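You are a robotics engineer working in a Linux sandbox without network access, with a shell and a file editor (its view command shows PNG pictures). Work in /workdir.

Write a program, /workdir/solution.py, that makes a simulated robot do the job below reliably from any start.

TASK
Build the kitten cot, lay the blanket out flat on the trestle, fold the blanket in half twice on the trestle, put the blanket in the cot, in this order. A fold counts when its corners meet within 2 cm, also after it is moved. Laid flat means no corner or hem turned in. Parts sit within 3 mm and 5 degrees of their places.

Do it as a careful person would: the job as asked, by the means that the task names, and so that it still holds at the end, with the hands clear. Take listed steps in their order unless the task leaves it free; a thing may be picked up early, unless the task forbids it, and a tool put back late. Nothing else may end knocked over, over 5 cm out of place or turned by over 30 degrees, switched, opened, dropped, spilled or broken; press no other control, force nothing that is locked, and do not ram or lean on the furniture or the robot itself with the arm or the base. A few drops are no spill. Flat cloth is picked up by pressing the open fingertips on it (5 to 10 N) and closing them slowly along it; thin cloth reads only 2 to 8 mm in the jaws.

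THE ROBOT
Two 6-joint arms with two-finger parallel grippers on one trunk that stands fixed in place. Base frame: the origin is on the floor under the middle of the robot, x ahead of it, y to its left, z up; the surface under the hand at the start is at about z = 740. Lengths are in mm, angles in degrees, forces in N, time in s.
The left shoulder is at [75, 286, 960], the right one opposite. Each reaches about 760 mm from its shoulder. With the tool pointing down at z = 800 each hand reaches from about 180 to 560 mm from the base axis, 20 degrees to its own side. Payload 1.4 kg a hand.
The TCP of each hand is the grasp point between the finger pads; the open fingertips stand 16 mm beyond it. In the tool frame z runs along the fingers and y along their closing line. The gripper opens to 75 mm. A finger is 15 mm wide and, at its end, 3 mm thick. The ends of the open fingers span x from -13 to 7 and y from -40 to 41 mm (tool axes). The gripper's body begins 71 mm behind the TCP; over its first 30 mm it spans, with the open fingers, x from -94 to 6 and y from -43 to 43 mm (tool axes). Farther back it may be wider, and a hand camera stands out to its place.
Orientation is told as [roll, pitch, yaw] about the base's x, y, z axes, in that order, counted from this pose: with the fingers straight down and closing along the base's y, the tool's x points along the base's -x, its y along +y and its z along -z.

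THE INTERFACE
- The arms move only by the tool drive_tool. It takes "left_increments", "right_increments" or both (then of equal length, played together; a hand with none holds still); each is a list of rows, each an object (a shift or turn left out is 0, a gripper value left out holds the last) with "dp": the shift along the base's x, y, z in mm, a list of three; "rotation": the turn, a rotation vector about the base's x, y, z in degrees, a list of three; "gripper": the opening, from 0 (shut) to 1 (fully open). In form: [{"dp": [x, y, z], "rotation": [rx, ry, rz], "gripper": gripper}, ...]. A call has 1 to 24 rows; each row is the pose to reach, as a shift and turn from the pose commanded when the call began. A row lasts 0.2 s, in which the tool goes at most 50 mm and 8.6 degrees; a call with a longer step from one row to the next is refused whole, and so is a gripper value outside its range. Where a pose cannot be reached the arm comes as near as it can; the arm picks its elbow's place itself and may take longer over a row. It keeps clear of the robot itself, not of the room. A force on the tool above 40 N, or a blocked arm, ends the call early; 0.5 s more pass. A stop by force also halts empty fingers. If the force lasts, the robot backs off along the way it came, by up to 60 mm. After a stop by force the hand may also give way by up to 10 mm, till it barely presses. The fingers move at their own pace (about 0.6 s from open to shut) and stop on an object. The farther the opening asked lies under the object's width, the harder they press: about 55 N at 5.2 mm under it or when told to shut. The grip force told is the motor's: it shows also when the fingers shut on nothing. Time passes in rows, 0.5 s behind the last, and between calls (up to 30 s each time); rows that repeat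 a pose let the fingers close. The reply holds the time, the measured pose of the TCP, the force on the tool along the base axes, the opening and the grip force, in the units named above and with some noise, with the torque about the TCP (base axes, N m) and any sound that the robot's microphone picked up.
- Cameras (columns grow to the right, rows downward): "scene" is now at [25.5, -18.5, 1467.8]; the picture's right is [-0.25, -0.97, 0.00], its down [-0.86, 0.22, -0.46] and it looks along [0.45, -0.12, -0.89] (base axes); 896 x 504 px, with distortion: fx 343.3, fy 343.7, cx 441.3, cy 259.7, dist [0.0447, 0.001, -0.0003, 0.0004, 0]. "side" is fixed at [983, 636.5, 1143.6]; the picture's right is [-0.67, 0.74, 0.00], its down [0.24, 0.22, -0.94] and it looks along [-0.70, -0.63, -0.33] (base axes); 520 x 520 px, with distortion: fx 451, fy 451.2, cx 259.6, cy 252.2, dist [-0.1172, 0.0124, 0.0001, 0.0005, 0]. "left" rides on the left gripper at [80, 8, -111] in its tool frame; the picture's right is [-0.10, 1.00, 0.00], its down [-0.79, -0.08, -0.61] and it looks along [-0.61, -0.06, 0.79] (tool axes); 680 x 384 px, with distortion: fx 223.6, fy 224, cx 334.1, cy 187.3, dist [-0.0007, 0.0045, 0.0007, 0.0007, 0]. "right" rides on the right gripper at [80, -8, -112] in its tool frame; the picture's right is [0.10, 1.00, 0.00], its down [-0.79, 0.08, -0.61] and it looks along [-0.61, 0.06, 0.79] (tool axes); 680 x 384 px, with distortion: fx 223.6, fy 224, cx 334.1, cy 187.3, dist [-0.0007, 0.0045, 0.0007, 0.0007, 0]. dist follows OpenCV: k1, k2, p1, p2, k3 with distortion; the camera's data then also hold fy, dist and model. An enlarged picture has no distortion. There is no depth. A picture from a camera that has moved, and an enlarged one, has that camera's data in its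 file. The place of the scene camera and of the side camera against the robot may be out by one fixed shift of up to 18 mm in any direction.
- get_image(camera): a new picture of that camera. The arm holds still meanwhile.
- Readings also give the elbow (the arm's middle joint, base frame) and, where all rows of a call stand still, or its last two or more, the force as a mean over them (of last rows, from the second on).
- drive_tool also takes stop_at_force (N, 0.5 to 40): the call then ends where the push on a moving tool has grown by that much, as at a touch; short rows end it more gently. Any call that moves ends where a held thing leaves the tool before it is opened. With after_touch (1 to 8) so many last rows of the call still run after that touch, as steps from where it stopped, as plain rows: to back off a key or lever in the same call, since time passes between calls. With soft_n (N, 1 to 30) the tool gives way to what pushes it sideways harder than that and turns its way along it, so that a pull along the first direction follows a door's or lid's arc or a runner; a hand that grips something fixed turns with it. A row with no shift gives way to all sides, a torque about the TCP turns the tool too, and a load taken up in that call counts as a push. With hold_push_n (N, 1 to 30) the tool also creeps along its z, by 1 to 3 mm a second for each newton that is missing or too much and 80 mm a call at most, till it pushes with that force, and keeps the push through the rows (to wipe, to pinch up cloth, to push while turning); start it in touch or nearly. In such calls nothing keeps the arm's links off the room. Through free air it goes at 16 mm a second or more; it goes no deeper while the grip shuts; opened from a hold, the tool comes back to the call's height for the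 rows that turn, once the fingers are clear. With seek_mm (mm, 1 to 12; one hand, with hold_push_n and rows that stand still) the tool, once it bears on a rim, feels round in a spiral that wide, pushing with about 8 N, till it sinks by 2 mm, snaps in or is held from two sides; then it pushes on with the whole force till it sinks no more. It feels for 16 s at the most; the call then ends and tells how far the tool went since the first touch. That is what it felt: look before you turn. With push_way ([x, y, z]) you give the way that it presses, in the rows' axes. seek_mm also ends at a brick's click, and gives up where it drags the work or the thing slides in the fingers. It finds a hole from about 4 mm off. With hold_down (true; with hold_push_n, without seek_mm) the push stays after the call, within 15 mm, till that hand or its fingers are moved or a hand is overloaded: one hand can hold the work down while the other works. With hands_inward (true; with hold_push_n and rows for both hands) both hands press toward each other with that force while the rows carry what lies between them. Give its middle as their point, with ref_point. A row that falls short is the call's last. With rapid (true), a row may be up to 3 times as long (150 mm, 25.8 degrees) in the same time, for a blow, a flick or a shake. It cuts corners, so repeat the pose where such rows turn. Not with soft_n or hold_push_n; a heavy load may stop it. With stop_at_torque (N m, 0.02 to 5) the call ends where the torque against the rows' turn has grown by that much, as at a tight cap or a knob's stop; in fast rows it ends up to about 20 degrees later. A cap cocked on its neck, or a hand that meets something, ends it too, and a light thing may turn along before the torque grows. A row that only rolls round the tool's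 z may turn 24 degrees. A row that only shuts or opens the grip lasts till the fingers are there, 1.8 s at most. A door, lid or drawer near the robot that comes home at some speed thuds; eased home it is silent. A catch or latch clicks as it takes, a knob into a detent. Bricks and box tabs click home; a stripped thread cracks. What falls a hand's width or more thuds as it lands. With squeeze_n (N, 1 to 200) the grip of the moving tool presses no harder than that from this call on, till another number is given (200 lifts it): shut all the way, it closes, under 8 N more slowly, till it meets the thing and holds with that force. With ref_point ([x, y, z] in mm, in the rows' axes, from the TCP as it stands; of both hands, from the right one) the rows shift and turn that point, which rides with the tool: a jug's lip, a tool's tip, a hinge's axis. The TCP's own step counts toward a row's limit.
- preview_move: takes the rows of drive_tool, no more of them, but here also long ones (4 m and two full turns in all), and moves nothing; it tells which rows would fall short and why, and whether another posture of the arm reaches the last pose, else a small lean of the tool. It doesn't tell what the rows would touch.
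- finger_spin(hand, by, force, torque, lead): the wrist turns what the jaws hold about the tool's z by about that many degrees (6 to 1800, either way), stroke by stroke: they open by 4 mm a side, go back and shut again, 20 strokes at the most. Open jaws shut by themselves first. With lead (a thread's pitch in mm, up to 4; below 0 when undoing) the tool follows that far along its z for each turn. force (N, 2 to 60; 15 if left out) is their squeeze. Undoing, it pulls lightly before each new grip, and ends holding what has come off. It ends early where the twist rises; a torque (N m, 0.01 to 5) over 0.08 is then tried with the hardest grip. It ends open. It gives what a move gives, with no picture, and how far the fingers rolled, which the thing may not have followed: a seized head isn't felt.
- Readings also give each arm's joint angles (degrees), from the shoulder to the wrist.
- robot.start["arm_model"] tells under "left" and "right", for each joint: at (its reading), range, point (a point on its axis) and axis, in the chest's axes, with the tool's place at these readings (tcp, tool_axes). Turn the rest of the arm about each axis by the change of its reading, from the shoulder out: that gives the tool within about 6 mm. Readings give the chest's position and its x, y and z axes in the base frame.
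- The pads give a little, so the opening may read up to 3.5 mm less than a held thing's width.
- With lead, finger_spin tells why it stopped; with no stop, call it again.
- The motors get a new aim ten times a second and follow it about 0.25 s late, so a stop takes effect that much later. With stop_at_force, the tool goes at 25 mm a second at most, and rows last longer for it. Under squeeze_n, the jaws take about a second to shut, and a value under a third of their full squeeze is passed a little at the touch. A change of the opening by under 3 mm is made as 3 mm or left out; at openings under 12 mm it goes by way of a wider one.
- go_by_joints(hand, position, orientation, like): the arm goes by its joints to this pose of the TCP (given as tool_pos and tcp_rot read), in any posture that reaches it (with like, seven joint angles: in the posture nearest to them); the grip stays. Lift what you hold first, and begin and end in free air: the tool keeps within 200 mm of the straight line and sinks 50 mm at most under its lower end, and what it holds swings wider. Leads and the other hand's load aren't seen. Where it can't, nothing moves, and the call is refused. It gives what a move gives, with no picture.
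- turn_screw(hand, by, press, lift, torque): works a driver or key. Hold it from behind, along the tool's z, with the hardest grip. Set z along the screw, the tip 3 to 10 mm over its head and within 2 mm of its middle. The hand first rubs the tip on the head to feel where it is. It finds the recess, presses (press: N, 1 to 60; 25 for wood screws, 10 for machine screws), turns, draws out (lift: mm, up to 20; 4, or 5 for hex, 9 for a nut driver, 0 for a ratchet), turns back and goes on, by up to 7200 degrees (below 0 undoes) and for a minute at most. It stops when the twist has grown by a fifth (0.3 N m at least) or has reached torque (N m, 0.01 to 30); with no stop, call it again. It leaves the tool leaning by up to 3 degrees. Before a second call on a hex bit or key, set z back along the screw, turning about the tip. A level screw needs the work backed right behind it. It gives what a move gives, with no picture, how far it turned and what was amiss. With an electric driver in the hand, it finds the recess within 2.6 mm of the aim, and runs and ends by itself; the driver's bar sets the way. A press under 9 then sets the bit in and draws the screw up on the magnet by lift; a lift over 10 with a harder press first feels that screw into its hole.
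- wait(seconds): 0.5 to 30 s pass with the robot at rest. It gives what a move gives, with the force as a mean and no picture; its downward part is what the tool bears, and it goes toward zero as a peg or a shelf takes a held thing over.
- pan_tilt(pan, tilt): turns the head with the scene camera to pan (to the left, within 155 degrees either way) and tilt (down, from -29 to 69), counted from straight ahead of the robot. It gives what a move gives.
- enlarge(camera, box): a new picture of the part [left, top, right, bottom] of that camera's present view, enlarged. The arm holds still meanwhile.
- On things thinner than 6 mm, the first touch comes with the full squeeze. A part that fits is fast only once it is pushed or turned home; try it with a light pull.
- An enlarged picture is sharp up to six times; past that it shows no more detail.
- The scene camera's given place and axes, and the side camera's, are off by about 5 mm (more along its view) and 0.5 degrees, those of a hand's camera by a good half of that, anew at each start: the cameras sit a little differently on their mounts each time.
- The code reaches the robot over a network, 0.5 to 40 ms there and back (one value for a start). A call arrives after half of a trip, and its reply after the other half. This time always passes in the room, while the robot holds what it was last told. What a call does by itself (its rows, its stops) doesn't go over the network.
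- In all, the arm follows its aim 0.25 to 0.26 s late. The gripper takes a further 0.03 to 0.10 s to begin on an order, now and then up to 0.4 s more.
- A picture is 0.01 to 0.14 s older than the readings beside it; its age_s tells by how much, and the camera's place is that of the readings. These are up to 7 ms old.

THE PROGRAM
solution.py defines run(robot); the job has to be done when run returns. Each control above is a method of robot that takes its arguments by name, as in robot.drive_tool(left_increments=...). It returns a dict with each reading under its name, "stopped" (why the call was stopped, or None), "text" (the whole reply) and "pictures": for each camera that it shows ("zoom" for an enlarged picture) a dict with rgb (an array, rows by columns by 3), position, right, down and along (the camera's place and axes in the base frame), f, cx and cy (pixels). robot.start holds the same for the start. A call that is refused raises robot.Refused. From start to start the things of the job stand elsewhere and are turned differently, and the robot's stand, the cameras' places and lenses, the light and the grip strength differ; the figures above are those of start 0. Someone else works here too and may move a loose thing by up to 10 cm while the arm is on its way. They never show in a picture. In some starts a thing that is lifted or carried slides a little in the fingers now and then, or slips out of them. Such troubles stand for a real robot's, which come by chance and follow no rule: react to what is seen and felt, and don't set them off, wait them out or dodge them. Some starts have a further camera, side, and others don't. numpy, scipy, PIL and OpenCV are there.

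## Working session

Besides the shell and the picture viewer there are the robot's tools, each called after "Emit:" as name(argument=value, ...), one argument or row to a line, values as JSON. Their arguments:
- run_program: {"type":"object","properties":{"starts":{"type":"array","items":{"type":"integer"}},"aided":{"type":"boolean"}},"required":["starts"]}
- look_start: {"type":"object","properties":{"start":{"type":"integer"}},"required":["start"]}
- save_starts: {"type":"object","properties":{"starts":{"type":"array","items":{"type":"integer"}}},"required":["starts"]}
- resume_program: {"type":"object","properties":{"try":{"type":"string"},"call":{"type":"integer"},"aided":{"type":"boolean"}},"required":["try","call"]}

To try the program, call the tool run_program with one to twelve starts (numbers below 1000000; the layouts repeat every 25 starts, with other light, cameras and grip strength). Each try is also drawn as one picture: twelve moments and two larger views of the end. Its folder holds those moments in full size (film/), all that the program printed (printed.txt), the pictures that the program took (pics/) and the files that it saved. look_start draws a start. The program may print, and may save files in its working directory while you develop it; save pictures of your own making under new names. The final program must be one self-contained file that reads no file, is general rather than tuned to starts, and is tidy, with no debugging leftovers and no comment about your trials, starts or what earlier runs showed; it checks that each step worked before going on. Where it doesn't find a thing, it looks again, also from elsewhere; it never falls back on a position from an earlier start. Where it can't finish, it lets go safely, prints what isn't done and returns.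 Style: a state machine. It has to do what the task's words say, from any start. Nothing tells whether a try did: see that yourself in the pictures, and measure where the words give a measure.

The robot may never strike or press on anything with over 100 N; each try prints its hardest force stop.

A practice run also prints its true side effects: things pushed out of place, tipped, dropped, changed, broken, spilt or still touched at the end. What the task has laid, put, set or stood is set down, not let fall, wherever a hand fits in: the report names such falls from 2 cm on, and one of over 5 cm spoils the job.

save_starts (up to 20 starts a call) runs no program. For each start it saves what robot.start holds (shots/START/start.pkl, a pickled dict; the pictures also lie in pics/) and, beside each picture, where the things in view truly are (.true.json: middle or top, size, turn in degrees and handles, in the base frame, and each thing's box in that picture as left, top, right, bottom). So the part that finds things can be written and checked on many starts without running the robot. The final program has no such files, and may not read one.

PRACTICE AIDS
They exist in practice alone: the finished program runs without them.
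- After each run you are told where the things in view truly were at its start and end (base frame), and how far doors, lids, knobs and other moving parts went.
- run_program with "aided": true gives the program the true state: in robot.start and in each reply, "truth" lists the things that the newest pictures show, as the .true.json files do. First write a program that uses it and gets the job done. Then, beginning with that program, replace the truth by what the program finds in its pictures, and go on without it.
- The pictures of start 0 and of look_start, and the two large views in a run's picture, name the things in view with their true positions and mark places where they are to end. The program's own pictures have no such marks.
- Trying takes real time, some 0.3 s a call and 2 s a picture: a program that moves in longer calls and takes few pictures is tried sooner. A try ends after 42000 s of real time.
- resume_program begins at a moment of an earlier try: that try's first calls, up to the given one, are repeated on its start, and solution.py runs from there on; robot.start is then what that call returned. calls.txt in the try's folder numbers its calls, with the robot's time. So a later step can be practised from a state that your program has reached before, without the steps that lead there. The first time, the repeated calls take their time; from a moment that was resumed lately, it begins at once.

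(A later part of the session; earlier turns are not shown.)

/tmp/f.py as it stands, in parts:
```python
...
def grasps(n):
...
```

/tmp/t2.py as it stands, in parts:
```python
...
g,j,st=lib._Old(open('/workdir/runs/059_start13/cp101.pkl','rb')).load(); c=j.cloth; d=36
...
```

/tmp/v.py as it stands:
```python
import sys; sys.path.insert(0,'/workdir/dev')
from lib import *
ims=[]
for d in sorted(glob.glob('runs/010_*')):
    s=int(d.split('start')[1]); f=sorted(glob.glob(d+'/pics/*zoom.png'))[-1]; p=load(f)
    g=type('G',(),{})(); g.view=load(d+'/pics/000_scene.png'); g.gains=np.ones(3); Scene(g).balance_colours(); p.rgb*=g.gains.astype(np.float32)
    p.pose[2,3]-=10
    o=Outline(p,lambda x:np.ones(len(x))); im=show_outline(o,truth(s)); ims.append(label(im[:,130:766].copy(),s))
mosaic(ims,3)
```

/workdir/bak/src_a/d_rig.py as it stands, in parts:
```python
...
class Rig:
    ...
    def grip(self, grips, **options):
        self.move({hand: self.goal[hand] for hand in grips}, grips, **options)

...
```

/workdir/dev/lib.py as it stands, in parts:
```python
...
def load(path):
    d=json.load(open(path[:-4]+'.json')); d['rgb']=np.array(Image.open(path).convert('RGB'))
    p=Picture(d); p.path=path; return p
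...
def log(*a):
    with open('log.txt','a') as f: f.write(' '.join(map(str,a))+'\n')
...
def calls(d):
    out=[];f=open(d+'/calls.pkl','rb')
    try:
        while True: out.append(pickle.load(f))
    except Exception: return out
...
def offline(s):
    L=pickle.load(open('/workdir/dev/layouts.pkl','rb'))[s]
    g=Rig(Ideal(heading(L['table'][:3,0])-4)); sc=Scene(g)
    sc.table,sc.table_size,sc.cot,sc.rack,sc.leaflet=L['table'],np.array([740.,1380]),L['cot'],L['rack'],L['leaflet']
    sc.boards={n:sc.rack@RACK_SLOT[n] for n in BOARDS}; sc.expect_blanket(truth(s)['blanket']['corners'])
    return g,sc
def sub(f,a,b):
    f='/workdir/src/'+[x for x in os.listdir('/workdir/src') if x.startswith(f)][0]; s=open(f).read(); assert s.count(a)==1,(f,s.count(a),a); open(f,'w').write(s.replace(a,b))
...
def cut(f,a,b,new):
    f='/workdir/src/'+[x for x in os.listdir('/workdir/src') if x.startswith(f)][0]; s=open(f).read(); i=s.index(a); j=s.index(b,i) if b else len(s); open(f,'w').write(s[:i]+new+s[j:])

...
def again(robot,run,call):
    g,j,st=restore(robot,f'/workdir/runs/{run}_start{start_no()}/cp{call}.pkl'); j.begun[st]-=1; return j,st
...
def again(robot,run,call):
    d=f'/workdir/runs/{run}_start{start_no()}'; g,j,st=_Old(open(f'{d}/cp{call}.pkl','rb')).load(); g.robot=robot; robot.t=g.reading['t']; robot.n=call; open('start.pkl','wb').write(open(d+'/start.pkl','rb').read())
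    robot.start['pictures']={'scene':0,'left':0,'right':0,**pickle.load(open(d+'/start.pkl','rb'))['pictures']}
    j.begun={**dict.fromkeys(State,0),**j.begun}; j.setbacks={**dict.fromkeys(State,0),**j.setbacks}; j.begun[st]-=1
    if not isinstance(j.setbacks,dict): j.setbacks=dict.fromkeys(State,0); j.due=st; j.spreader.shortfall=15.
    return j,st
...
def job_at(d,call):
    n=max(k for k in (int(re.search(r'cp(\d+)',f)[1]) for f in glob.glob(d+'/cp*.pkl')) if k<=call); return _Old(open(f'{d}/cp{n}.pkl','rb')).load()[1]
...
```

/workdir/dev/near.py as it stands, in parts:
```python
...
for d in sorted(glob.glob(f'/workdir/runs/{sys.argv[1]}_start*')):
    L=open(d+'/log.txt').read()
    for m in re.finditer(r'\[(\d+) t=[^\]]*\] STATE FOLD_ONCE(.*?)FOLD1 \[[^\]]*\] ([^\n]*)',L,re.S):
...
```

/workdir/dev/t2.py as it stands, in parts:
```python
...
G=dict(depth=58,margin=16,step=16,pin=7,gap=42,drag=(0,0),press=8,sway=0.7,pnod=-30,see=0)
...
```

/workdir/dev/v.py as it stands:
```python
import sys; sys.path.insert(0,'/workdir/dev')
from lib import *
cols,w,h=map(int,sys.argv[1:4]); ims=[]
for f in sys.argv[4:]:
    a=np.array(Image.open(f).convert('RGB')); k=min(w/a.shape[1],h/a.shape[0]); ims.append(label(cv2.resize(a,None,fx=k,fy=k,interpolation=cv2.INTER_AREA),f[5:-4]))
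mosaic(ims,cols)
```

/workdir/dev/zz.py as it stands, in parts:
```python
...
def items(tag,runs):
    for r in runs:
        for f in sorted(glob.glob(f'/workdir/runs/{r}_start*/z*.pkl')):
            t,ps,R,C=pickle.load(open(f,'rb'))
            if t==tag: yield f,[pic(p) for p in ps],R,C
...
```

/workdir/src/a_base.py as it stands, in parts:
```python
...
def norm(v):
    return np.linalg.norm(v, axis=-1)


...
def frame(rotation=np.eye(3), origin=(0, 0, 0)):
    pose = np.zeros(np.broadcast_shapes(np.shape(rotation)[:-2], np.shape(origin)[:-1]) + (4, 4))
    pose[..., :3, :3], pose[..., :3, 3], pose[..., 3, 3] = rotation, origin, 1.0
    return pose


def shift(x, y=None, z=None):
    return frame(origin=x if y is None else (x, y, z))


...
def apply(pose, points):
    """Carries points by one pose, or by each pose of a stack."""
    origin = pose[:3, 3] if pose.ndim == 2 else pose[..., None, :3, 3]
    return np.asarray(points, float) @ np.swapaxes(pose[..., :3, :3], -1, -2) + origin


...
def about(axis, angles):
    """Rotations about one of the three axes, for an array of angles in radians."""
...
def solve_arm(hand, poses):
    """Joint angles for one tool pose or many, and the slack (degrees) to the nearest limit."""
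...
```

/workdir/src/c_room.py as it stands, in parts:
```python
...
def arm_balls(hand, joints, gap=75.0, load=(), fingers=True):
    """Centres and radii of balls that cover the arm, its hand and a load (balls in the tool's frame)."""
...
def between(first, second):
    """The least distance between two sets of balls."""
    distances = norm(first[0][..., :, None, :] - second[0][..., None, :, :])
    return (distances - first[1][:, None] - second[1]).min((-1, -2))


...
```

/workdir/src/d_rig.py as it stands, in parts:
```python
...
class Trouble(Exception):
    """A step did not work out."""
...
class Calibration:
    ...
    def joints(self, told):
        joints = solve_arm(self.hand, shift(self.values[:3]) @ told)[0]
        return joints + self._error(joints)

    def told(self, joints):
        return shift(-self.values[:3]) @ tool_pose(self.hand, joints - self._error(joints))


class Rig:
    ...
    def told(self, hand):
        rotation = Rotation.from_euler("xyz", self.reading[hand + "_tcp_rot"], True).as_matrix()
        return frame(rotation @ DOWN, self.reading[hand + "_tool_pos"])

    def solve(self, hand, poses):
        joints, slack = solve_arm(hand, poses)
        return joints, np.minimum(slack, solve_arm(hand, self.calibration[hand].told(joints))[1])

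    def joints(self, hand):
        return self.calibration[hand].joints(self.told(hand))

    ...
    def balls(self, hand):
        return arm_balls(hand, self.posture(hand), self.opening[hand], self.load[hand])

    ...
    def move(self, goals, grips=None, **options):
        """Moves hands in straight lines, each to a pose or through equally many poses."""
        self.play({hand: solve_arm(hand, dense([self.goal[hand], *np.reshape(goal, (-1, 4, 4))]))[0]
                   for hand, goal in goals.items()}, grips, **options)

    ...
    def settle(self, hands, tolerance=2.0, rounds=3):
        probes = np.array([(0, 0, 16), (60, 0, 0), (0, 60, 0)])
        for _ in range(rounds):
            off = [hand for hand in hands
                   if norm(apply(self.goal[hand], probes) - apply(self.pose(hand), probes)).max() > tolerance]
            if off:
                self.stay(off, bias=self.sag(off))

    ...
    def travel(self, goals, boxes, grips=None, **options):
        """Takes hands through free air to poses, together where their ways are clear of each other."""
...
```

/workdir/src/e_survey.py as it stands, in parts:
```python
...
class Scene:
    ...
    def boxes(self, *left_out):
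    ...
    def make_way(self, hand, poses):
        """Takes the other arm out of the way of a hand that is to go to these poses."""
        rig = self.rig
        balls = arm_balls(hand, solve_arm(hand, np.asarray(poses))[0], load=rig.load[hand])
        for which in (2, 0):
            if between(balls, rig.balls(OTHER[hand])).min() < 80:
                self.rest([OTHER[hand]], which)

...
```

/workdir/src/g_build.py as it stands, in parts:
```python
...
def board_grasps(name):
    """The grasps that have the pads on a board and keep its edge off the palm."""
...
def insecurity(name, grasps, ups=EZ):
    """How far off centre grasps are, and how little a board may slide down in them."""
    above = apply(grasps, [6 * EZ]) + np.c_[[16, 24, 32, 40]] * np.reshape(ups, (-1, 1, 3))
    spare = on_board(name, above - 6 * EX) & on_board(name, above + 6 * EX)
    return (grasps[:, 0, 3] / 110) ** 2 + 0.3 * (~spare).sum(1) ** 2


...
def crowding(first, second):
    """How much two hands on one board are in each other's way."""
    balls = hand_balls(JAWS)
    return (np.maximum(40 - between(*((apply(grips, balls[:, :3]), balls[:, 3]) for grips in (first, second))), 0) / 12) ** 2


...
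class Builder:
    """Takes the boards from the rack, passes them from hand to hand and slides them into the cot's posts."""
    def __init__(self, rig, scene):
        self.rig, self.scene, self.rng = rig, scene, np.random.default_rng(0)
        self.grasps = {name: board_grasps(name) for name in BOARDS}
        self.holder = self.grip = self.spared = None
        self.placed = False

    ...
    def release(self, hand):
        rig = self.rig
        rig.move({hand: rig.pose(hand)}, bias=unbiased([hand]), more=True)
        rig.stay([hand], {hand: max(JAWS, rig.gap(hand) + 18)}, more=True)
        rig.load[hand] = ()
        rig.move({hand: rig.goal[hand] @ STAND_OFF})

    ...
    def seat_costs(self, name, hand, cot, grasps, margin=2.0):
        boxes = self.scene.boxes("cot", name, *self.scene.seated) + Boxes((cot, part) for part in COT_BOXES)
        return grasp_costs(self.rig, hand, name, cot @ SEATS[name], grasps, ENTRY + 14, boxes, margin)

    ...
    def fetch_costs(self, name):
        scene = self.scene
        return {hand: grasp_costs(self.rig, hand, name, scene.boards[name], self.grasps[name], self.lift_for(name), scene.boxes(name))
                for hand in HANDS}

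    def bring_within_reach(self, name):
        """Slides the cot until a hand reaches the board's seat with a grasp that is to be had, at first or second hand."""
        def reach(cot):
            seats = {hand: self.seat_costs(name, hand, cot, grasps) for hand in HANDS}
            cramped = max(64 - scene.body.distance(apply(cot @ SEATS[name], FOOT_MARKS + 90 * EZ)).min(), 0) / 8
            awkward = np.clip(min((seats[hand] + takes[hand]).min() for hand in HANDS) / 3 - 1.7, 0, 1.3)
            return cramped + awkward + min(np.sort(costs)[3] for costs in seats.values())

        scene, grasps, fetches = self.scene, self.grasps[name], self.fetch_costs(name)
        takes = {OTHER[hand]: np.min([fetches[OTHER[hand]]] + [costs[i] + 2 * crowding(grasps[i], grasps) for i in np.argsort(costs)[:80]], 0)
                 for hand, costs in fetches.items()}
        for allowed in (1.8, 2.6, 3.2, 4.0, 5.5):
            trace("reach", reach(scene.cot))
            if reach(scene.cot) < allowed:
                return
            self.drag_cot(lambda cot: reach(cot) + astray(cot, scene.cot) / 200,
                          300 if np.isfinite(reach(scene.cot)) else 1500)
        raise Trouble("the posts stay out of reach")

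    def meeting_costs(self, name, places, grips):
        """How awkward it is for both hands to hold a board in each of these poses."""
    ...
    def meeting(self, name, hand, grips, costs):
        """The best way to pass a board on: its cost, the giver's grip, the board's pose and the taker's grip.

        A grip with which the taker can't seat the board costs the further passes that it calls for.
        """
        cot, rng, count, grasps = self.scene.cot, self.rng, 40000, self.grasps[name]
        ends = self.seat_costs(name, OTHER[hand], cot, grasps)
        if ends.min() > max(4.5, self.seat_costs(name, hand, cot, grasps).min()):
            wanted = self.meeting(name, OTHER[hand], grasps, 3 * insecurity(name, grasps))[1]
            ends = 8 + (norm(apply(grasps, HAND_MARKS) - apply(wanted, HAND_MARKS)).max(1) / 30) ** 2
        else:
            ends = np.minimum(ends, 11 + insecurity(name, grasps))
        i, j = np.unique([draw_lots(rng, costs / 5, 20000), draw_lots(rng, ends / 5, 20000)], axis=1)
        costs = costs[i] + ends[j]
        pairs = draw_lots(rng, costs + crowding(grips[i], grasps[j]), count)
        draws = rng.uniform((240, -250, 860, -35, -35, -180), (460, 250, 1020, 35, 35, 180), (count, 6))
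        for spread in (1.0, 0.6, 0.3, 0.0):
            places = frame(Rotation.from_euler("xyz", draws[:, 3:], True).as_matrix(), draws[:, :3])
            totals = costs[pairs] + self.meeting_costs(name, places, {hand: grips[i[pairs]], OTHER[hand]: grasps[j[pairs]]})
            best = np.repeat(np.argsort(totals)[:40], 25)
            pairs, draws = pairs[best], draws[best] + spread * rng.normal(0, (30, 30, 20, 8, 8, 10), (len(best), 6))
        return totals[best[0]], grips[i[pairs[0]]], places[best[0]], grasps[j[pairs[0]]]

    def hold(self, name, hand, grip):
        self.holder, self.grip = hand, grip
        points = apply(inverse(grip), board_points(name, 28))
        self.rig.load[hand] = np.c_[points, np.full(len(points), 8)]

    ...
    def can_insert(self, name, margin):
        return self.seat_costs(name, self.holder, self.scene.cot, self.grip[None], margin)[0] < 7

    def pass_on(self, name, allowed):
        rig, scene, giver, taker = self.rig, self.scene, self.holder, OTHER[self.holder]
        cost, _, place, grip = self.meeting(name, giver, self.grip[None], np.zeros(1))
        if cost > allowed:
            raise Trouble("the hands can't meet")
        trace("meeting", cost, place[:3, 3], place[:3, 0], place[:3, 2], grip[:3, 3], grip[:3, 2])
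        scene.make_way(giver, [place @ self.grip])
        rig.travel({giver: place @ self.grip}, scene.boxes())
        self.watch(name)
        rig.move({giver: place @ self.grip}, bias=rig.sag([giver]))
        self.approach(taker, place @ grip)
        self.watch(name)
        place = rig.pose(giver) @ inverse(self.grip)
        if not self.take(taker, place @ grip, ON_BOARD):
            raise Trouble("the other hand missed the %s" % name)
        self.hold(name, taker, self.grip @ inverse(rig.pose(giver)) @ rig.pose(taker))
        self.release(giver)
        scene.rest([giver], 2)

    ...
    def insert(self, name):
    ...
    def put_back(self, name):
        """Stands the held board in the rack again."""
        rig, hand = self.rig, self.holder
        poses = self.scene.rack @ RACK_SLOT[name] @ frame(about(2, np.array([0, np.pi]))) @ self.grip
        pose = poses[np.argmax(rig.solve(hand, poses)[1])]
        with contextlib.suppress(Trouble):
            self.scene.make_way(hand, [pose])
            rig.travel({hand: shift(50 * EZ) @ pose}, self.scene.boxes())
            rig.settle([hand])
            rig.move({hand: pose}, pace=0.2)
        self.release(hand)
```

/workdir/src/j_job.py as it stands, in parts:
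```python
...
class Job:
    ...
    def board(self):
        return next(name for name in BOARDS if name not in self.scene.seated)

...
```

```bash
cd /workdir; python3 - <<'EOF'
import sys; sys.path.insert(0,'/workdir/dev')
from lib import *
sub('g','''    return (np.maximum(40 - between(*((apply(grips, balls[:, :3]), balls[:, 3]) for grips in (first, second))), 0) / 12) ** 2
''','''    gaps = between(*((apply(grips, balls[:, :3]), balls[:, 3]) for grips in (first, second)))
    return (np.maximum(40 - gaps, 0) / 12) ** 2 + 200 * (gaps < 8)
''')
EOF
cat > /tmp/a.py <<'EOF'
import sys; sys.path.insert(0,'/workdir/dev')
from lib import *
cot=job_at('/workdir/runs/128_start118',32).scene.cot; name='headboard'
d=lambda g:'(%d,%d,%d,%s)'%(g[0,3],g[2,3],np.degrees(np.arctan2(g[0,2],-g[2,2])),'+' if g[1,1]>0 else '-')
for seed in range(3):
    j=job_at('/workdir/runs/128_start118',3); j.scene.cot=cot; b=j.builder; b.rng=np.random.default_rng(seed); G=b.grasps[name]; f=b.fetch_costs(name)['left']
    r=b.meeting(name,'left',G,f); print('fetch',r[0],d(r[1]),d(r[3])); del j.scene.boards[name]; b.hold(name,'left',r[1])
    for k in range(6):
        if b.can_insert(name,1): print('insert'); break
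        r=b.meeting(name,b.holder,b.grip[None],np.zeros(1)); print(b.holder,round(r[0],1),d(r[1]),d(r[3])); b.hold(name,OTHER[b.holder],r[3])
EOF
time python3 /tmp/a.py
```

```text
fetch 12.900789877640912 (-75,94,36,+) (75,94,-59,-)
left 12.6 (-75,94,36,+) (75,85,-48,+)
right inf (75,85,-48,+) (120,22,-96,+)
left 4.0 (120,22,-96,+) (-75,85,36,-)
insert
fetch 12.7198153351437 (-60,85,59,+) (60,85,-59,-)
left 12.6 (-60,85,59,+) (75,103,-36,-)
right inf (75,103,-36,-) (120,22,-96,+)
left 3.7 (120,22,-96,+) (-75,85,36,-)
insert
fetch 13.113216262516158 (-75,94,59,+) (75,94,-48,+)
left 12.9 (-75,94,59,+) (90,58,-59,-)
right 46.8 (90,58,-59,-) (45,103,0,-)
left 4.1 (45,103,0,-) (-75,85,48,-)
insert
real	0m21.649s
user	0m18.495s
sys	0m2.459s
```

```bash
cd /workdir; python3 - <<'EOF'
import sys; sys.path.insert(0,'/workdir/dev')
from lib import *
sub('g','''        self.grasps = {name: board_grasps(name) for name in BOARDS}
''','''        self.grasps = {name: board_grasps(name) for name in BOARDS}
        self.crowding = {name: np.array([crowding(grasp, grasps) for grasp in grasps]) for name, grasps in self.grasps.items()}
''')
sub('g','''        takes = {OTHER[hand]: np.min([fetches[OTHER[hand]]] + [costs[i] + 2 * crowding(grasps[i], grasps) for i in np.argsort(costs)[:80]], 0)
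                 for hand, costs in fetches.items()}
''','''        takes = {hand: np.minimum(fetches[hand], (fetches[OTHER[hand]] + 2 * self.crowding[name]).min(1)) for hand in HANDS}
''')
cut('g','''        cot, rng, count, grasps = self.scene.cot, self.rng, 40000, self.grasps[name]
''','''        i, j = np.unique(''','''        rng, count, grasps = self.rng, 40000, self.grasps[name]
        to_go = {side: self.seat_costs(name, side, self.scene.cot, grasps) for side in HANDS}
        for side in (hand, OTHER[hand]) * 2:
            to_go[side] = np.minimum(to_go[side], 6 + 2 * insecurity(name, grasps) + (to_go[OTHER[side]] + self.crowding[name]).min(1))
        ends = to_go[OTHER[hand]]
''')
sub('g','''        if cost > allowed:
            raise Trouble("the hands can't meet")''','''        if self.meeting_costs(name, place[None], {giver: self.grip[None], taker: grip[None]})[0] > allowed:
            raise Trouble("the hands can't meet")''')
EOF
cat > dev/passes.py <<'EOF'
import sys; sys.path.insert(0,'/workdir/dev')
from lib import *
d=lambda g:'(%d,%d,%d%s)'%(g[0,3],g[2,3],np.degrees(np.arctan2(g[0,2],-g[2,2])),'+' if g[1,1]>0 else '-')
t=time.time(); CR=Builder(None,None).crowding; print(time.time()-t)
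for run in sys.argv[1:]:
  D='/workdir/runs/'+run.replace('/','_start'); L=open(D+'/log.txt').read(); F=re.findall(r'\[(\d+) [^\]]*\] STATE FETCH_BOARD((?:(?!STATE).)*?)\[(\d+) [^\]]*\] STATE PASS_BOARD(.*?)(?:STATE INSERT|$)',L,re.S)
  for c0,txt,c1,rest in F:
    j=job_at(D,int(c0)); j.scene.cot=job_at(D,int(c1)).scene.cot; b=j.builder; b.crowding=CR; name=j.board(); G=b.grasps[name]; opt=[]
    if name not in j.scene.boards: continue
    for h,c in b.fetch_costs(name).items():
        if np.isfinite(c).any():
            dr=c+2*b.seat_costs(name,h,j.scene.cot,G)-insecurity(name,G); r=b.meeting(name,h,G,c); opt+=[(dr.min(),h,G[np.argmin(dr)]),(r[0]+1,h,r[1])]
    c,h,g=min(opt,key=lambda o:o[0]); s=f'{run} {name[:4]} was {rest.count("] meeting")}: {c:.0f} {h[0]}{d(g)}'; del j.scene.boards[name]; b.hold(name,h,g)
    for k in range(6):
        if b.can_insert(name,1): break
        r=b.meeting(name,b.holder,b.grip[None],np.zeros(1)); m=b.meeting_costs(name,r[2][None],{b.holder:r[1][None],OTHER[b.holder]:r[3][None]})[0]; b.hold(name,OTHER[b.holder],r[3]); s+=f' -{m:.0f}> {b.holder[0]}{d(r[3])}'
    print(s,flush=True)
EOF
(python3 dev/passes.py 128/118 128/119 128/121 128/200 128/207 128/211 128/213 > /tmp/o1 2>&1 &  python3 dev/passes.py 128/216 128/217 128/220 128/223 128/224 127/215 127/204 > /tmp/o2 2>&1; wait); cat /tmp/o1 /tmp/o2
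```

```text
9.240965604782104
128/118 head was 1: 18 l(-75,94,48+) -1> r(75,103,-36-) -3> l(90,22,-96-) -3> r(-75,85,36-)
128/119 head was 1: 5 l(60,103,12+) -2> r(-75,94,84+)
128/119 foot was 1: 7 l(105,22,0+) -4> r(-90,31,24+)
128/121 head was 0: 1 r(-75,94,48-)
128/121 foot was 0: 1 r(-45,40,36+)
128/200 head was 1: 7 l(60,103,0+) -2> r(-90,67,48+)
128/200 foot was 1: 6 l(120,22,0+) -4> r(-75,31,24+)
128/207 head was 1: 6 l(60,103,0+) -2> r(-75,76,59+)
128/207 foot was 1: 8 l(105,22,0+) -4> r(-90,31,24+)
128/211 head was 0: 3 r(-90,67,72+)
128/211 foot was 1: 5 l(-120,22,48+) -2> r(45,31,0+)
128/213 head was 1: 5 l(60,103,12+) -2> r(-90,58,59+)
128/213 foot was 1: 7 l(105,22,0+) -4> r(-90,31,24+)
9.364370346069336
128/216 head was 1: 6 l(60,103,0+) -2> r(-75,94,59+)
128/216 foot was 1: 7 l(120,22,0+) -3> r(-75,31,24+)
128/217 head was 1: 8 l(60,103,12+) -2> r(-90,58,59+)
128/217 foot was 1: 5 l(-105,31,36+) -2> r(75,40,0+)
128/220 head was 1: 6 l(60,103,12+) -2> r(-90,67,72+)
128/220 foot was 1: 8 l(-120,22,12+) -5> r(75,31,0+)
128/223 head was 1: 6 l(60,103,12+) -2> r(-90,58,59+)
128/223 foot was 1: 8 l(120,31,12+) -3> r(-90,40,36+)
128/224 head was 1: 6 l(60,103,0+) -2> r(-90,67,48+)
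128/224 foot was 1: 7 l(105,22,0+) -4> r(-90,31,24+)
127/215 head was 1: 8 l(60,112,24+) -2> r(-90,49,72+)
127/215 foot was 1: 5 l(-120,22,48+) -2> r(45,31,0+)
127/204 head was 3: 6 l(30,94,12+) -4> r(-90,58,72+)
127/204 foot was 1: 6 l(-105,31,36+) -3> r(75,31,0+)
```

```bash
cd /workdir; python3 - <<'EOF'
import sys; sys.path.insert(0,'/workdir/dev')
from lib import *
cut('g','''        """Stands the held board in the rack again."""''',None,'''        """Stands the held board in the rack again or, failing that, sets it down where it is."""
        rig, hand = self.rig, self.holder
        poses = self.scene.rack @ RACK_SLOT[name] @ frame(about(2, np.array([0, np.pi]))) @ self.grip
        with contextlib.suppress(Trouble):
            for pose in poses[rig.solve(hand, poses)[1] > 3][:1]:
                self.scene.make_way(hand, [pose])
                rig.travel({hand: shift(50 * EZ) @ pose}, self.scene.boxes())
                rig.settle([hand])
        with contextlib.suppress(Trouble):
            lowest = apply(rig.goal[hand], rig.load[hand][:, :3])[:, 2].min()
            rig.move({hand: shift((TABLE_Z + 8 - lowest) * EZ) @ rig.goal[hand]}, stop_at_force=15)
        self.release(hand)
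''')
EOF
for x in "207 370" "213 250" "224 380" "224 398" "200 185" "213 467" "213 487"; do set -- $x; echo "== $x"; grep -v checkpoint runs/128_start$1/log.txt | awk -v n=$2 '{ if (match($0,/^\[[0-9]+/)) c=substr($0,2,RLENGTH-1)+0; if (c>=n-7 && c<=n) print }' | tail -7 | cut -c1-260; done
```

```text
== 207 370
[367 t=678.6 r=2410] follow [-12.3 239.9   0. ] 2.44 [ 44.7  79.3 216.2] 
[367 t=678.6 r=2410] follow [-12.4 239.9   0. ] 2.43 [ 45.8  79.3 221.6] 
   # 368 drive_tool 680.9 ['stopped in row 3 (left hand): the arm was blocked (arm near the other arm); the commanded pose is now the measured one']
[369 t=681.6 r=2425] stand left True (np.float64(1.3190905958272858), np.float64(0.19999999999999862)) 
[370 t=682.4 r=2428] stand right True (np.float64(2.0542638584173996), np.float64(0.9219539996818861)) 
Could not fold the blanket in half again: stopped in row 3 (left hand): the arm was blocked (arm near the other arm); the commanded pose is now the measured one.
TROUBLE stopped in row 3 (left hand): the arm was blocked (arm near the other arm); the commanded pose is now the measured one [('fold_twice', 181), ('fold_twice', 292), ('fold', 272), ('lower', 227), ('move', 164), ('play', 124), ('_send', 149)]
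== 213 250
[248 t=421.0 r=1190] follow [-3.1 19.1  0. ] 0.81 [ 56.7  93.7 178. ] 
[248 t=421.0 r=1190] flap right 26.26 tip [8, 24, 26] hem [None, None, None] 
   # 249 drive_tool 427.2 ['left hand out of reach, approached as far as the arm can: row 23 (row 23: the arm would meet the other arm; short by 7.0 mm and 2.0 degrees)', 'right hand out of reach, approached as far as the arm can: row 23 (row 23: the arm would
[249 t=427.2 r=1234] stand left False (np.float64(0.0), np.float64(0.0)) 
[250 t=427.9 r=1239] stand right True (np.float64(4.366921112179698), np.float64(1.4918487778275977)) 
Could not fold the blanket in half again: a pose was out of reach.
TROUBLE a pose was out of reach [('fold_twice', 181), ('fold_twice', 292), ('fold', 270), ('carry', 177), ('move', 164), ('play', 124), ('_send', 149)]
== 224 380
[373 t=695.3 r=2295] mismatch 2 134.95 1.64 
[373 t=695.3 r=2295] STATE FOLD_TWICE 
[373 t=695.3 r=2297] fold {'left': 1, 'right': -1} {'left': array([ 532.5, -387.6,  740. ]), 'right': array([ 345.6, -406.4,  740. ])} 
[376 t=709.2 r=2313] pressed [(array([-0.9,  1.3, -0.2]), array([ 0.1, -0.2, -1. ])), (array([0.9, 0.8, 4.4]), array([ 0.2,  0.3, -0.9]))] 
[380 t=713.4 r=2344] pinched [('l', 4.2, array([-4,  3, 39])), ('r', 4.5, array([-13,   6,  38]))] CORNER [[-2, 10, 0], [-5, 13, 9]] CORNER [[106, 104, 1]] d055_pinched.jpg
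Could not fold the blanket in half again: the blanket is not in sight.
TROUBLE the blanket is not in sight [('fold_twice', 181), ('fold_twice', 292), ('fold', 267), ('look', 105), ('find_blanket', 442), ('__init__', 55)]
== 224 398
[391 t=730.0 r=2391] misfit [197.5 525.9 195.5 519.1] 7.51 [2.  8.4 1.7 7.6] 
[391 t=730.0 r=2391] STATE FOLD_TWICE 
[391 t=730.0 r=2393] fold {'left': 1, 'right': -1} {'left': array([ 531.8, -378.3,  740. ]), 'right': array([ 342.5, -390.7,  740. ])} 
[394 t=742.9 r=2410] pressed [(array([-0.4, -0.5, -0.1]), array([ 0.1, -0.2, -1. ])), (array([0.1, 0.3, 4.3]), array([ 0.2,  0.3, -0.9]))] 
[398 t=747.1 r=2440] pinched [('l', 4.2, array([-3,  3, 42])), ('r', 7.3, array([-9,  7, 40]))] CORNER [[-7, 6, 11], [-8, 10, 18]] CORNER [[101, 103, 13]] d057_pinched.jpg
Could not fold the blanket in half again: the blanket is not in sight.
TROUBLE the blanket is not in sight [('fold_twice', 181), ('fold_twice', 292), ('fold', 267), ('look', 105), ('find_blanket', 442), ('__init__', 55)]
== 200 185
[182 t=290.7 r=686] taut 537.93 508.74 
   # 183 drive_tool 294.6 ['stopped in row 10 (left hand): the held thing left the tool; the commanded pose is now the measured one']
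[184 t=295.4 r=714] stand left True (np.float64(0.316227766016793), np.float64(0.0)) 
[185 t=296.1 r=718] stand right True (np.float64(6.431951492354316), np.float64(1.2369303578238633)) 
Could not lay the blanket out flat: stopped in row 10 (left hand): the held thing left the tool; the commanded pose is now the measured one.
TROUBLE stopped in row 10 (left hand): the held thing left the tool; the commanded pose is now the measured one [('spread', 166), ('spread', 388), ('lay_out', 375), ('lay', 213), ('move', 164), ('play', 124), ('_send', 149)]
== 213 467
[461 t=895.6 r=3334] pressed [(array([-0.3,  1.2, -4.5]), array([ 0.1,  0.1, -1. ]))] 
[464 t=900.3 r=3365] pinched [('r', 2.3, array([-1,  1, 42]))] CORNER [[34, -9, -11], [46, 6, -44]] d076_pinched.jpg
   # 465 drive_tool 903.3 ['stopped in row 12 (right hand): the held thing left the tool; the commanded pose is now the measured one']
[466 t=904.0 r=3382] stand left True (np.float64(0.2999999999999545), np.float64(0.0)) 
[467 t=904.7 r=3383] stand right True (np.float64(0.14142135623732158), np.float64(0.0)) 
Could not lay the blanket out flat: stopped in row 12 (right hand): the held thing left the tool; the commanded pose is now the measured one.
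TROUBLE stopped in row 12 (right hand): the held thing left the tool; the commanded pose is now the measured one [('spread', 166), ('spread', 388), ('take_by_the_tail', 328), ('trail', 300), ('move', 164), ('play', 124), ('_send', 149)]
== 213 487
[481 t=927.1 r=3483] taut 605.26 566.51 
[486 t=944.1 r=3587] laid [array([295, 253, 754]), array([ 288, -281,  750])] 181.35 [array([181, 270, 377]), array([ 181, -270,  377])] 
[487 t=944.1 r=3588] blanket 0.23 TRUE [[308, -226, 767], [290, -278, 753], [366, 184, 743], [392, 221, 743]] 0.26 d079_blanket.jpg
Could not lay the blanket out flat: no corner of the blanket is within reach.
TROUBLE no corner of the blanket is within reach [('spread', 166), ('spread', 388), ('lay_out', 379), ('trade', 361)]
```

```bash
cd /workdir; cat dev/why_reach.py | cut -c1-260; python3 dev/why_reach.py 128_start207 368 | cut -c1-220| tail -8; python3 dev/why_reach.py 128_start213 249 | cut -c1-220 | tail -12; sed -n 36,56p src/e_survey.py; sed -n 433,467p src/e_survey.py
```

```text
import sys; sys.path.insert(0,'/workdir/dev')
from lib import *
import lib
from lib import _Old
_pp=lib.plan_paths
def pp(rig,st,boxes,*a):
    r=_pp(rig,st,boxes,*a)
    if not np.isfinite(r[0]):
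        for h,row in st.items(): print(h,[(s.point.astype(int).tolist(),[len(s.options(rig,h,boxes,f)[0]) for f in(0,1)]) for s in row])
    return r
lib.plan_paths=pp
d=f'runs/{sys.argv[1]}'; g,j,st=_Old(open(f'{d}/cp{sys.argv[2]}.pkl','rb')).load(); r=Ideal(); r.P=dict(g.sent); g.robot=r; j.cloth.pinning=False
sc=j.scene; print(st.name,'cot',sc.cot[:2,3],'rack',sc.rack[:2,3],'leaf',sc.leaflet[:2,3],heading(sc.leaflet[:3,0]),'table',sc.table[:2,3]); print(j.shape()[1])
try: getattr(j,st.name.lower())()
except Exception as e: print(repr(e))
class Outline:
    """The blanket's silhouette, laid onto the trestle: points 2 mm apart, counter-clockwise."""

    def __init__(self, picture, on_table, needed=True, level=TABLE_Z + 4):
        self.picture, self.points = picture, np.zeros((0, 3))
        mask = opened(colour_masks(picture)["cloth"], 3).view(np.uint8)
        mask = cv2.morphologyEx(mask, cv2.MORPH_CLOSE, np.ones((3, 3), np.uint8))
        rims = [picture.on_level(rim[:, 0], level) for rim in
                cv2.findContours(mask, cv2.RETR_EXTERNAL, cv2.CHAIN_APPROX_NONE)[0] if len(rim) > 60]
        rims = [rim for rim in rims if on_table(rim).mean() > 0.5 and abs(enclosed(rim)) > 8000]
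        if rims:
            rim = max(rims, key=lambda rim: abs(enclosed(rim)))
            rim = ndimage.gaussian_filter1d(rim if enclosed(rim) > 0 else rim[::-1], 1.5, axis=0, mode="wrap")
            rim = np.r_[rim, rim[:1]]
            run = np.r_[0, np.cumsum(norm(np.diff(rim, axis=0)))]
            self.points = np.stack([np.interp(np.arange(0, run[-1] - 1, 2.0), run, c) for c in rim.T], 1)
            self.area = enclosed(self.points)
            self.outward = np.cross(unit(np.roll(self.points, -3, 0) - np.roll(self.points, 3, 0)), EZ)
        elif needed:
            raise Unseen("the blanket is not in sight")

    def find_blanket(self):
        """The blanket's outline, from a close-up of where it was or else from a search of the trestle."""
        rig = self.rig
        for search in (self.heap is None, True):
            if search:
                around = Outline(rig.look(), self.on_table).points
            else:
                around = apply(self.heap[0], self.heap[1] * (1, 1, 0))
            picture = rig.close_up(around, 14)
            outline = Outline(picture, self.on_table, search)
            if len(outline.points) and picture.shows(picture.pixels(outline.points), 3).all():
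                break
        self.expect_blanket(outline.points)
        return outline

    def expect_blanket(self, points):
        centre, size, angle = cv2.minAreaRect(np.asarray(points)[:, :2].astype(np.float32))
        self.heap = (frame(turn(EZ, angle), at_height(centre, TABLE_Z)),
                     block(*[(-s / 2, s / 2) for s in size], (0, 75)))

    def on_table(self, points, inset=0.0):
        return (np.abs(apply(inverse(self.table), points)[..., :2]) < self.table_size / 2 - inset).all(-1)

    def survey(self):
        self.balance_colours()
        self.rest()
        self.face_table()
        self.find_cot()
        self.level_camera()
        self.find_table(self.rig.view)
        self.find_leaflet()
        self.find_blanket()
        self.seek_rack(list(BOARDS))
        self.rest(which=2)
        self.calibrate()Traceback (most recent call last):
  File "/workdir/dev/why_reach.py", line 12, in <module>
    d=f'runs/{sys.argv[1]}'; g,j,st=_Old(open(f'{d}/cp{sys.argv[2]}.pkl','rb')).load(); r=Ideal(); r.P=dict(g.sent); g.robot=r; j.cloth.pinning=False
                                         ~~~~^^^^^^^^^^^^^^^^^^^^^^^^^^^^^^^^^
FileNotFoundError: [Errno 2] No such file or directory: 'runs/128_start207/cp368.pkl'
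Traceback (most recent call last):
  File "/workdir/dev/why_reach.py", line 12, in <module>
    d=f'runs/{sys.argv[1]}'; g,j,st=_Old(open(f'{d}/cp{sys.argv[2]}.pkl','rb')).load(); r=Ideal(); r.P=dict(g.sent); g.robot=r; j.cloth.pinning=False
                                         ~~~~^^^^^^^^^^^^^^^^^^^^^^^^^^^^^^^^^
FileNotFoundError: [Errno 2] No such file or directory: 'runs/128_start213/cp249.pkl'
```

```bash
cd /workdir; grep -n "^def calls" -A8 dev/lib.py | cut -c1-250; sed -n 1,40p dev/lib.py | grep -n "calls\|pickle" | cut -c1-250; grep "# 249" runs/128_start213/log.txt | cut -c1-600; grep -E "^ *(249|250) " runs/128_start213/calls.txt | cut -c1-200; rm -f /tmp/m.png;  python3 dev/v.py 3 600 400 runs/128_start224/d05[2-6]_blanket.jpg $(ls runs/128_start207/d*_blanket.jpg | grep -E "d05[0-9]" | tail -4)
```

```text
45:def calls(d):
46-    out=[];f=open(d+'/calls.pkl','rb')
47-    try:
48-        while True: out.append(pickle.load(f))
49-    except Exception: return out
50-def pic(d):
51-    p=Picture.__new__(Picture); p.__dict__=dict(d); p.rgb=p.rgb.astype(np.float32); return p
52-def draw(p,parts,pose,img=None,col=(255,255,0),covers=()):
53-    img=u8(p) if img is None else img
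1:import glob,json,os,sys,pickle,time
33:        s.f=open('calls.pkl','wb'); SPY[0]=s; s.t=0; pickle.dump(robot.start,open('start.pkl','wb')); open('src.txt','w').write(''.join(open(f).read() for f in sorted(glob.glob('/workdir/src/*.py'))))
38:            pickle.dump((s.n,name,k,{a:b for a,b in r.items() if a!='pictures'},time.time()-s.t0),s.f); s.f.flush()
   # 249 drive_tool 427.2 ['left hand out of reach, approached as far as the arm can: row 23 (row 23: the arm would meet the other arm; short by 7.0 mm and 2.0 degrees)', 'right hand out of reach, approached as far as the arm can: row 23 (row 23: the arm would meet the other arm; short by 6.0 mm and 6.0 degrees)']
249 427.2 s drive_tool
250 427.9 s go_by_joints
```

View /tmp/m.png

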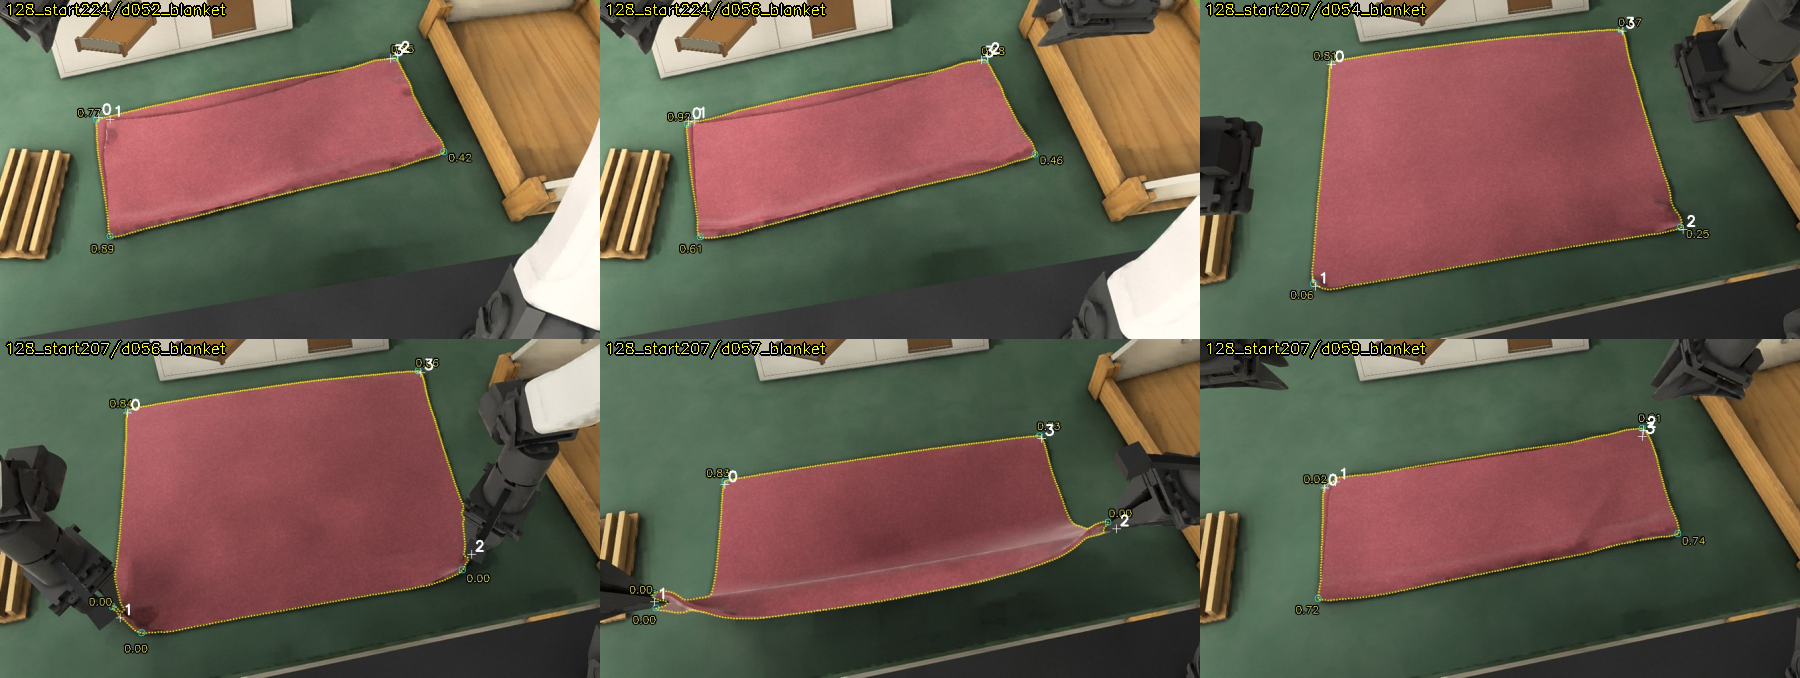

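```bash
cd /workdir; cat > /tmp/a.py <<'EOF'
import sys; sys.path.insert(0,'/workdir/dev')
from lib import *
def pairs(q,op=(0,0)):
    A,B=(arm_balls(h,q[h],o) for h,o in zip(HANDS,op)); D=norm(A[0][:,None]-B[0])-A[1][:,None]-B[1]; k=np.argsort(D.ravel())[:4]
    return [(int(a),int(b),int(D[a,b])) for a,b in zip(*np.unravel_index(k,D.shape))]
for s,n in((207,368),(213,249)):
    d=f'runs/128_start{s}'; j=job_at(d,n); g=j.rig
    for c in calls(d):
        if n-3<=c[0]<=n and 'left_tool_pos' in c[3]:
            g.reading=c[3]; print(s,c[0],c[1],pairs({h:g.joints(h) for h in HANDS}),'told',pairs({h:solve_arm(h,g.told(h))[0] for h in HANDS}),[(tip(g.pose(h)).astype(int).tolist(),g.pose(h)[:3,2].round(1).tolist(),g.pose(h)[:3,0].round(1).tolist()) for h in HANDS],np.round(c[3]['left_contact_force']),np.round(c[3]['right_contact_force']))
EOF
python3 /tmp/a.py; grep -c "other arm" runs/12[0-8]_start*/log.txt | grep -v ":0"; grep -c "STATE FOLD_TWICE" runs/12[5-8]_start*/log.txt | awk -F: '{s+=$2} END{print s}'; grep -n "def step_aside" -B22 -A22 src/e_survey.py | cut -c1-200
```

```text
207 368 drive_tool [(0, 17, 59), (0, 18, 60), (1, 11, 64), (0, 11, 66)] told [(0, 18, 26), (0, 19, 34), (0, 17, 40), (1, 18, 52)] [([492, 275, 973], [0.3, -0.4, -0.9], [-0.9, -0.2, -0.3]), ([350, 268, 968], [1.0, 0.2, -0.0], [-0.2, 1.0, -0.3])] [-7. -2. -3.] [0. 1. 1.]
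213 247 drive_tool [(18, 33, 69), (13, 26, 69), (13, 15, 70), (18, 26, 74)] told [(3, 11, 63), (2, 11, 66), (18, 33, 70), (18, 26, 71)] [([474, 256, 756], [-0.0, -0.3, -1.0], [-0.7, 0.6, -0.2]), ([329, 256, 765], [0.3, 0.5, -0.8], [-0.6, -0.5, -0.6])] [-6.  0.  0.] [-1. -3.  1.]
213 249 drive_tool [(0, 18, 39), (0, 19, 59), (18, 30, 64), (18, 28, 65)] told [(0, 18, 12), (0, 19, 37), (1, 18, 41), (1, 19, 47)] [([476, 281, 1001], [0.4, -0.1, -0.9], [-0.9, -0.0, -0.4]), ([330, 275, 1005], [0.9, 0.4, -0.0], [-0.3, 0.7, -0.6])] [ 1. -0.  2.] [ 1. -4.  2.]
runs/121_start118/log.txt:2
runs/125_start0/log.txt:2
runs/126_start200/log.txt:1
runs/126_start202/log.txt:15
runs/126_start207/log.txt:2
runs/127_start207/log.txt:1
runs/128_start207/log.txt:3
runs/128_start213/log.txt:1
45
124-        self.body = Boxes((shift(12 * EX), part) for part in BODY)
125-
126-    def boxes(self, *left_out):
127-        items = [(pose, np.concatenate(BOARDS[name])) for name, pose in self.boards.items() if name not in left_out]
128-        if self.cot is not None and "cot" not in left_out:
129-            items += [(self.cot, part) for part in COT_BOXES]
130-        if self.heap is not None and "blanket" not in left_out:
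131-            items.append(self.heap)
132-        if self.rack is not None and "rack" not in left_out:
133-            items.append((self.rack, RACK))
134-        if self.leaflet is not None and "leaflet" not in left_out:
135-            items.append((self.leaflet @ frame(turn(EX, -26.6)), block((-210, 210), (0, 110), (0, 297))))
136-        return self.body + Boxes(items + ([] if "table" in left_out else TABLE_TOP.items))
137-
138-    def room(self, points, **moved):
139-        """How far points on the trestle are from the things that stand on it, some of which may be thought of as moved."""
140-        things = ((moved.get(name, getattr(self, name)), part) for name, part in (("cot", COT_RIM), ("rack", RACK), ("leaflet", LEAFLET[0])))
141-        return Boxes((pose, np.r_[part - 500 * EZ, part + 500 * EZ]) for pose, part in things if pose is not None).distance(points)
142-
143-    def rest(self, hands=HANDS, which=0):
144-        self.rig.travel({hand: rest_pose(hand, which) for hand in hands}, self.boxes())
145-
146:    def step_aside(self, hands, points):
147-        """Moves arms as little as it takes for the head camera to see the points."""
148-        rig, goals = self.rig, {}
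149-        for hand in hands:
150-            if sight(rig.view.eye, points, rig.balls(hand)).min() > 12:
151-                continue
152-            now = rig.posture(hand)
153-            joints = np.array([(SIDE[hand] * swing, *bends, 0, np.clip(now[5] + SIDE[hand] * swing - now[0], -100, 100))
154-                               for swing in range(-40, 146, 5)
155-                               for bends in ((-12, 110, 70), (10, 95, 65), (35, 60, 70), (60, 30, 60))], float)
156-            balls = arm_balls(hand, joints)
157-            costs = (np.abs(joints - now).max(1) + 6 * np.maximum(15 - sight(rig.view.eye, points, balls).min(1), 0)
158-                     + 1e3 * (np.minimum(clearance(balls, self.boxes()), between(balls, rig.balls(OTHER[hand]))) < 35))
159-            goals[hand] = tool_pose(hand, joints[np.argmin(costs)])
160-        if goals:
161-            rig.travel(goals, self.boxes())
162-
163-    def make_way(self, hand, poses):
164-        """Takes the other arm out of the way of a hand that is to go to these poses."""
165-        rig = self.rig
166-        balls = arm_balls(hand, solve_arm(hand, np.asarray(poses))[0], load=rig.load[hand])
167-        for which in (2, 0):
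168-            if between(balls, rig.balls(OTHER[hand])).min() < 80:
```

```bash
cd /workdir; for r in 125_start0 126_start200 126_start207 127_start207; do grep -A6 "# .*other arm" runs/$r/log.txt | grep -E "^   #|TROUBLE" | sed 's/approached as far as the arm can//g; s/the commanded pose is now the measured one//' | cut -c1-250; done; grep -n "arm_gap" src/*.py | cut -c1-80; cat > /tmp/a.py <<'EOF'
import sys; sys.path.insert(0,'/workdir/dev')
from lib import *
def pairs(q,op):
    A,B=(arm_balls(h,q[h],o) for h,o in zip(HANDS,op)); D=norm(A[0][:,None]-B[0])-A[1][:,None]-B[1]; k=np.argmin(D); return int(D.min()),tuple(map(int,np.unravel_index(k,D.shape)))
for d in sorted(glob.glob('runs/12[5-8]_start*')):
    if not os.path.exists(d+'/calls.pkl'): continue
    g=job_at(d,900).rig; out=[]
    for c in calls(d):
        if c[1]=='drive_tool':
            g.reading=c[3]; op=[g.gap(h) for h in HANDS]; t=pairs({h:solve_arm(h,g.told(h))[0] for h in HANDS},op); bad='other arm' in c[3]['text']
            if t[0]<18 or bad: out.append(('!' if bad else '')+f"{c[0]}:{t[0]}/{pairs({h:g.joints(h) for h in HANDS},op)[0]}{t[1]}".replace(' ',''))
    if out: print(d[5:],*out[:8])
EOF
python3 /tmp/a.py
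```

```text
   # 139 drive_tool 293.3 ['left hand out of reach, : row 11 (row 11: the arm would meet the other arm; short by 10.0 mm and 7.0 degrees)']
TROUBLE a pose was out of reach [('fold_twice', 169), ('fold_twice', 249), ('fold', 229), ('lower', 243), ('move', 163), ('play', 123), ('_send', 148)]
   # 305 drive_tool 658.8 ['right hand out of reach, : row 1 (row 1: the arm would meet the other arm; short by 4.0 mm and 0.0 degrees)']
TROUBLE a pose was out of reach [('fold_twice', 169), ('fold_twice', 249), ('fold', 229), ('lower', 243), ('move', 163), ('play', 123), ('_send', 148)]
   # 314 drive_tool 543.6 ['right hand out of reach, : row 2 (row 2: the arm would meet the other arm; short by 6.0 mm and 0.0 degrees)']
   # 160 drive_tool 224.6 ['right hand out of reach, : row 21 (row 21: the arm would meet the other arm; short by 15.0 mm and 0.0 degrees)']
TROUBLE a pose was out of reach [('pass_board', 105), ('pass_on', 346), ('approach', 114), ('travel', 228), ('play', 124), ('_send', 149)]
   # 472 drive_tool 868.4 ['right hand out of reach, : row 22 (row 22: the arm would meet the other arm; short by 7.0 mm and 7.0 degrees)']
TROUBLE a pose was out of reach [('fold_twice', 169), ('fold_twice', 256), ('fold', 234), ('carry', 177), ('move', 164), ('play', 124), ('_send', 149)]
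   # 24 drive_tool 47.7 ['right hand out of reach, : row 21 (row 21: the arm would meet the other arm; short by 32.0 mm and 2.0 degrees)']
TROUBLE a pose was out of reach [('pass_board', 106), ('pass_on', 361), ('approach', 117), ('travel', 228), ('play', 124), ('_send', 149)]
src/f_reach.py:58:def arm_gap(hand, joints, others):
src/f_reach.py:73:            costs = costs + jostling(arm_gap(hand, joints, oth
src/f_reach.py:107:            gap = arm_gap("left", *(solve_arm(hand, dense(pat
125_start0 !139:13/32(18,11) 142:12/31(18,11) !305:18/37(18,11)
125_start10 147:-1/2(15,33) 148:1/5(26,33) 398:9/10(15,33) 399:3/6(15,33) 400:0/8(15,33)
125_start104 148:15/24(15,32) 149:1/0(15,32) 150:2/4(26,33) 152:14/24(21,27)
125_start117 230:2/6(15,33) 231:1/8(15,33) 420:2/5(15,33) 421:0/5(15,33)
125_start120 171:12/8(15,33) 172:7/14(15,33) 378:16/24(15,33)
125_start122 142:7/6(15,33) 143:11/13(26,33) 144:14/22(20,27)
125_start15 234:-8/0(15,33) 235:-4/4(26,33)
125_start16 158:0/0(15,33) 159:0/4(26,33) 345:2/1(15,33) 346:0/3(26,33) 348:17/21(21,27)
125_start18 204:2/5(15,33) 205:0/4(15,33) 206:0/11(15,33) 392:15/20(15,33) 393:16/25(15,33)
125_start19 142:5/9(15,33) 143:10/14(26,33) 144:17/27(20,27) 352:16/27(20,27) 353:15/26(20,27)
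125_start21 156:5/-1(15,33) 157:7/3(26,33) 374:8/6(15,33) 375:7/5(15,33) 376:8/9(26,33)
126_start200 !314:25/41(18,11)
126_start202 133:-2/0(21,18) 134:1/5(21,18) 136:-6/-9(31,18) 137:-5/-8(31,18) 138:-6/-8(31,18) 139:-15/-21(31,18) 140:-16/-21(32,18) !141:-16/-19(32,18)
126_start207 !160:23/28(0,18) 171:1/18(18,14) 172:0/16(18,14) 173:-3/14(18,14) 174:7/18(18,17) !472:20/54(0,18)
126_start210 65:17/33(18,33)
126_start211 362:14/31(18,33)
126_start213 598:16/25(27,27)
127_start204 131:14/33(33,18) 132:14/33(33,18)
127_start207 !24:57/75(6,14) 103:15/26(18,26)
127_start215 62:9/24(18,14) 63:14/28(18,14) 64:15/30(18,14) 65:15/28(18,14)
128_start207 27:16/28(18,33) 99:16/29(18,33) 100:12/25(18,33) !368:26/59(0,18)
128_start213 !249:12/39(0,18)
128_start216 190:14/22(23,11)
```

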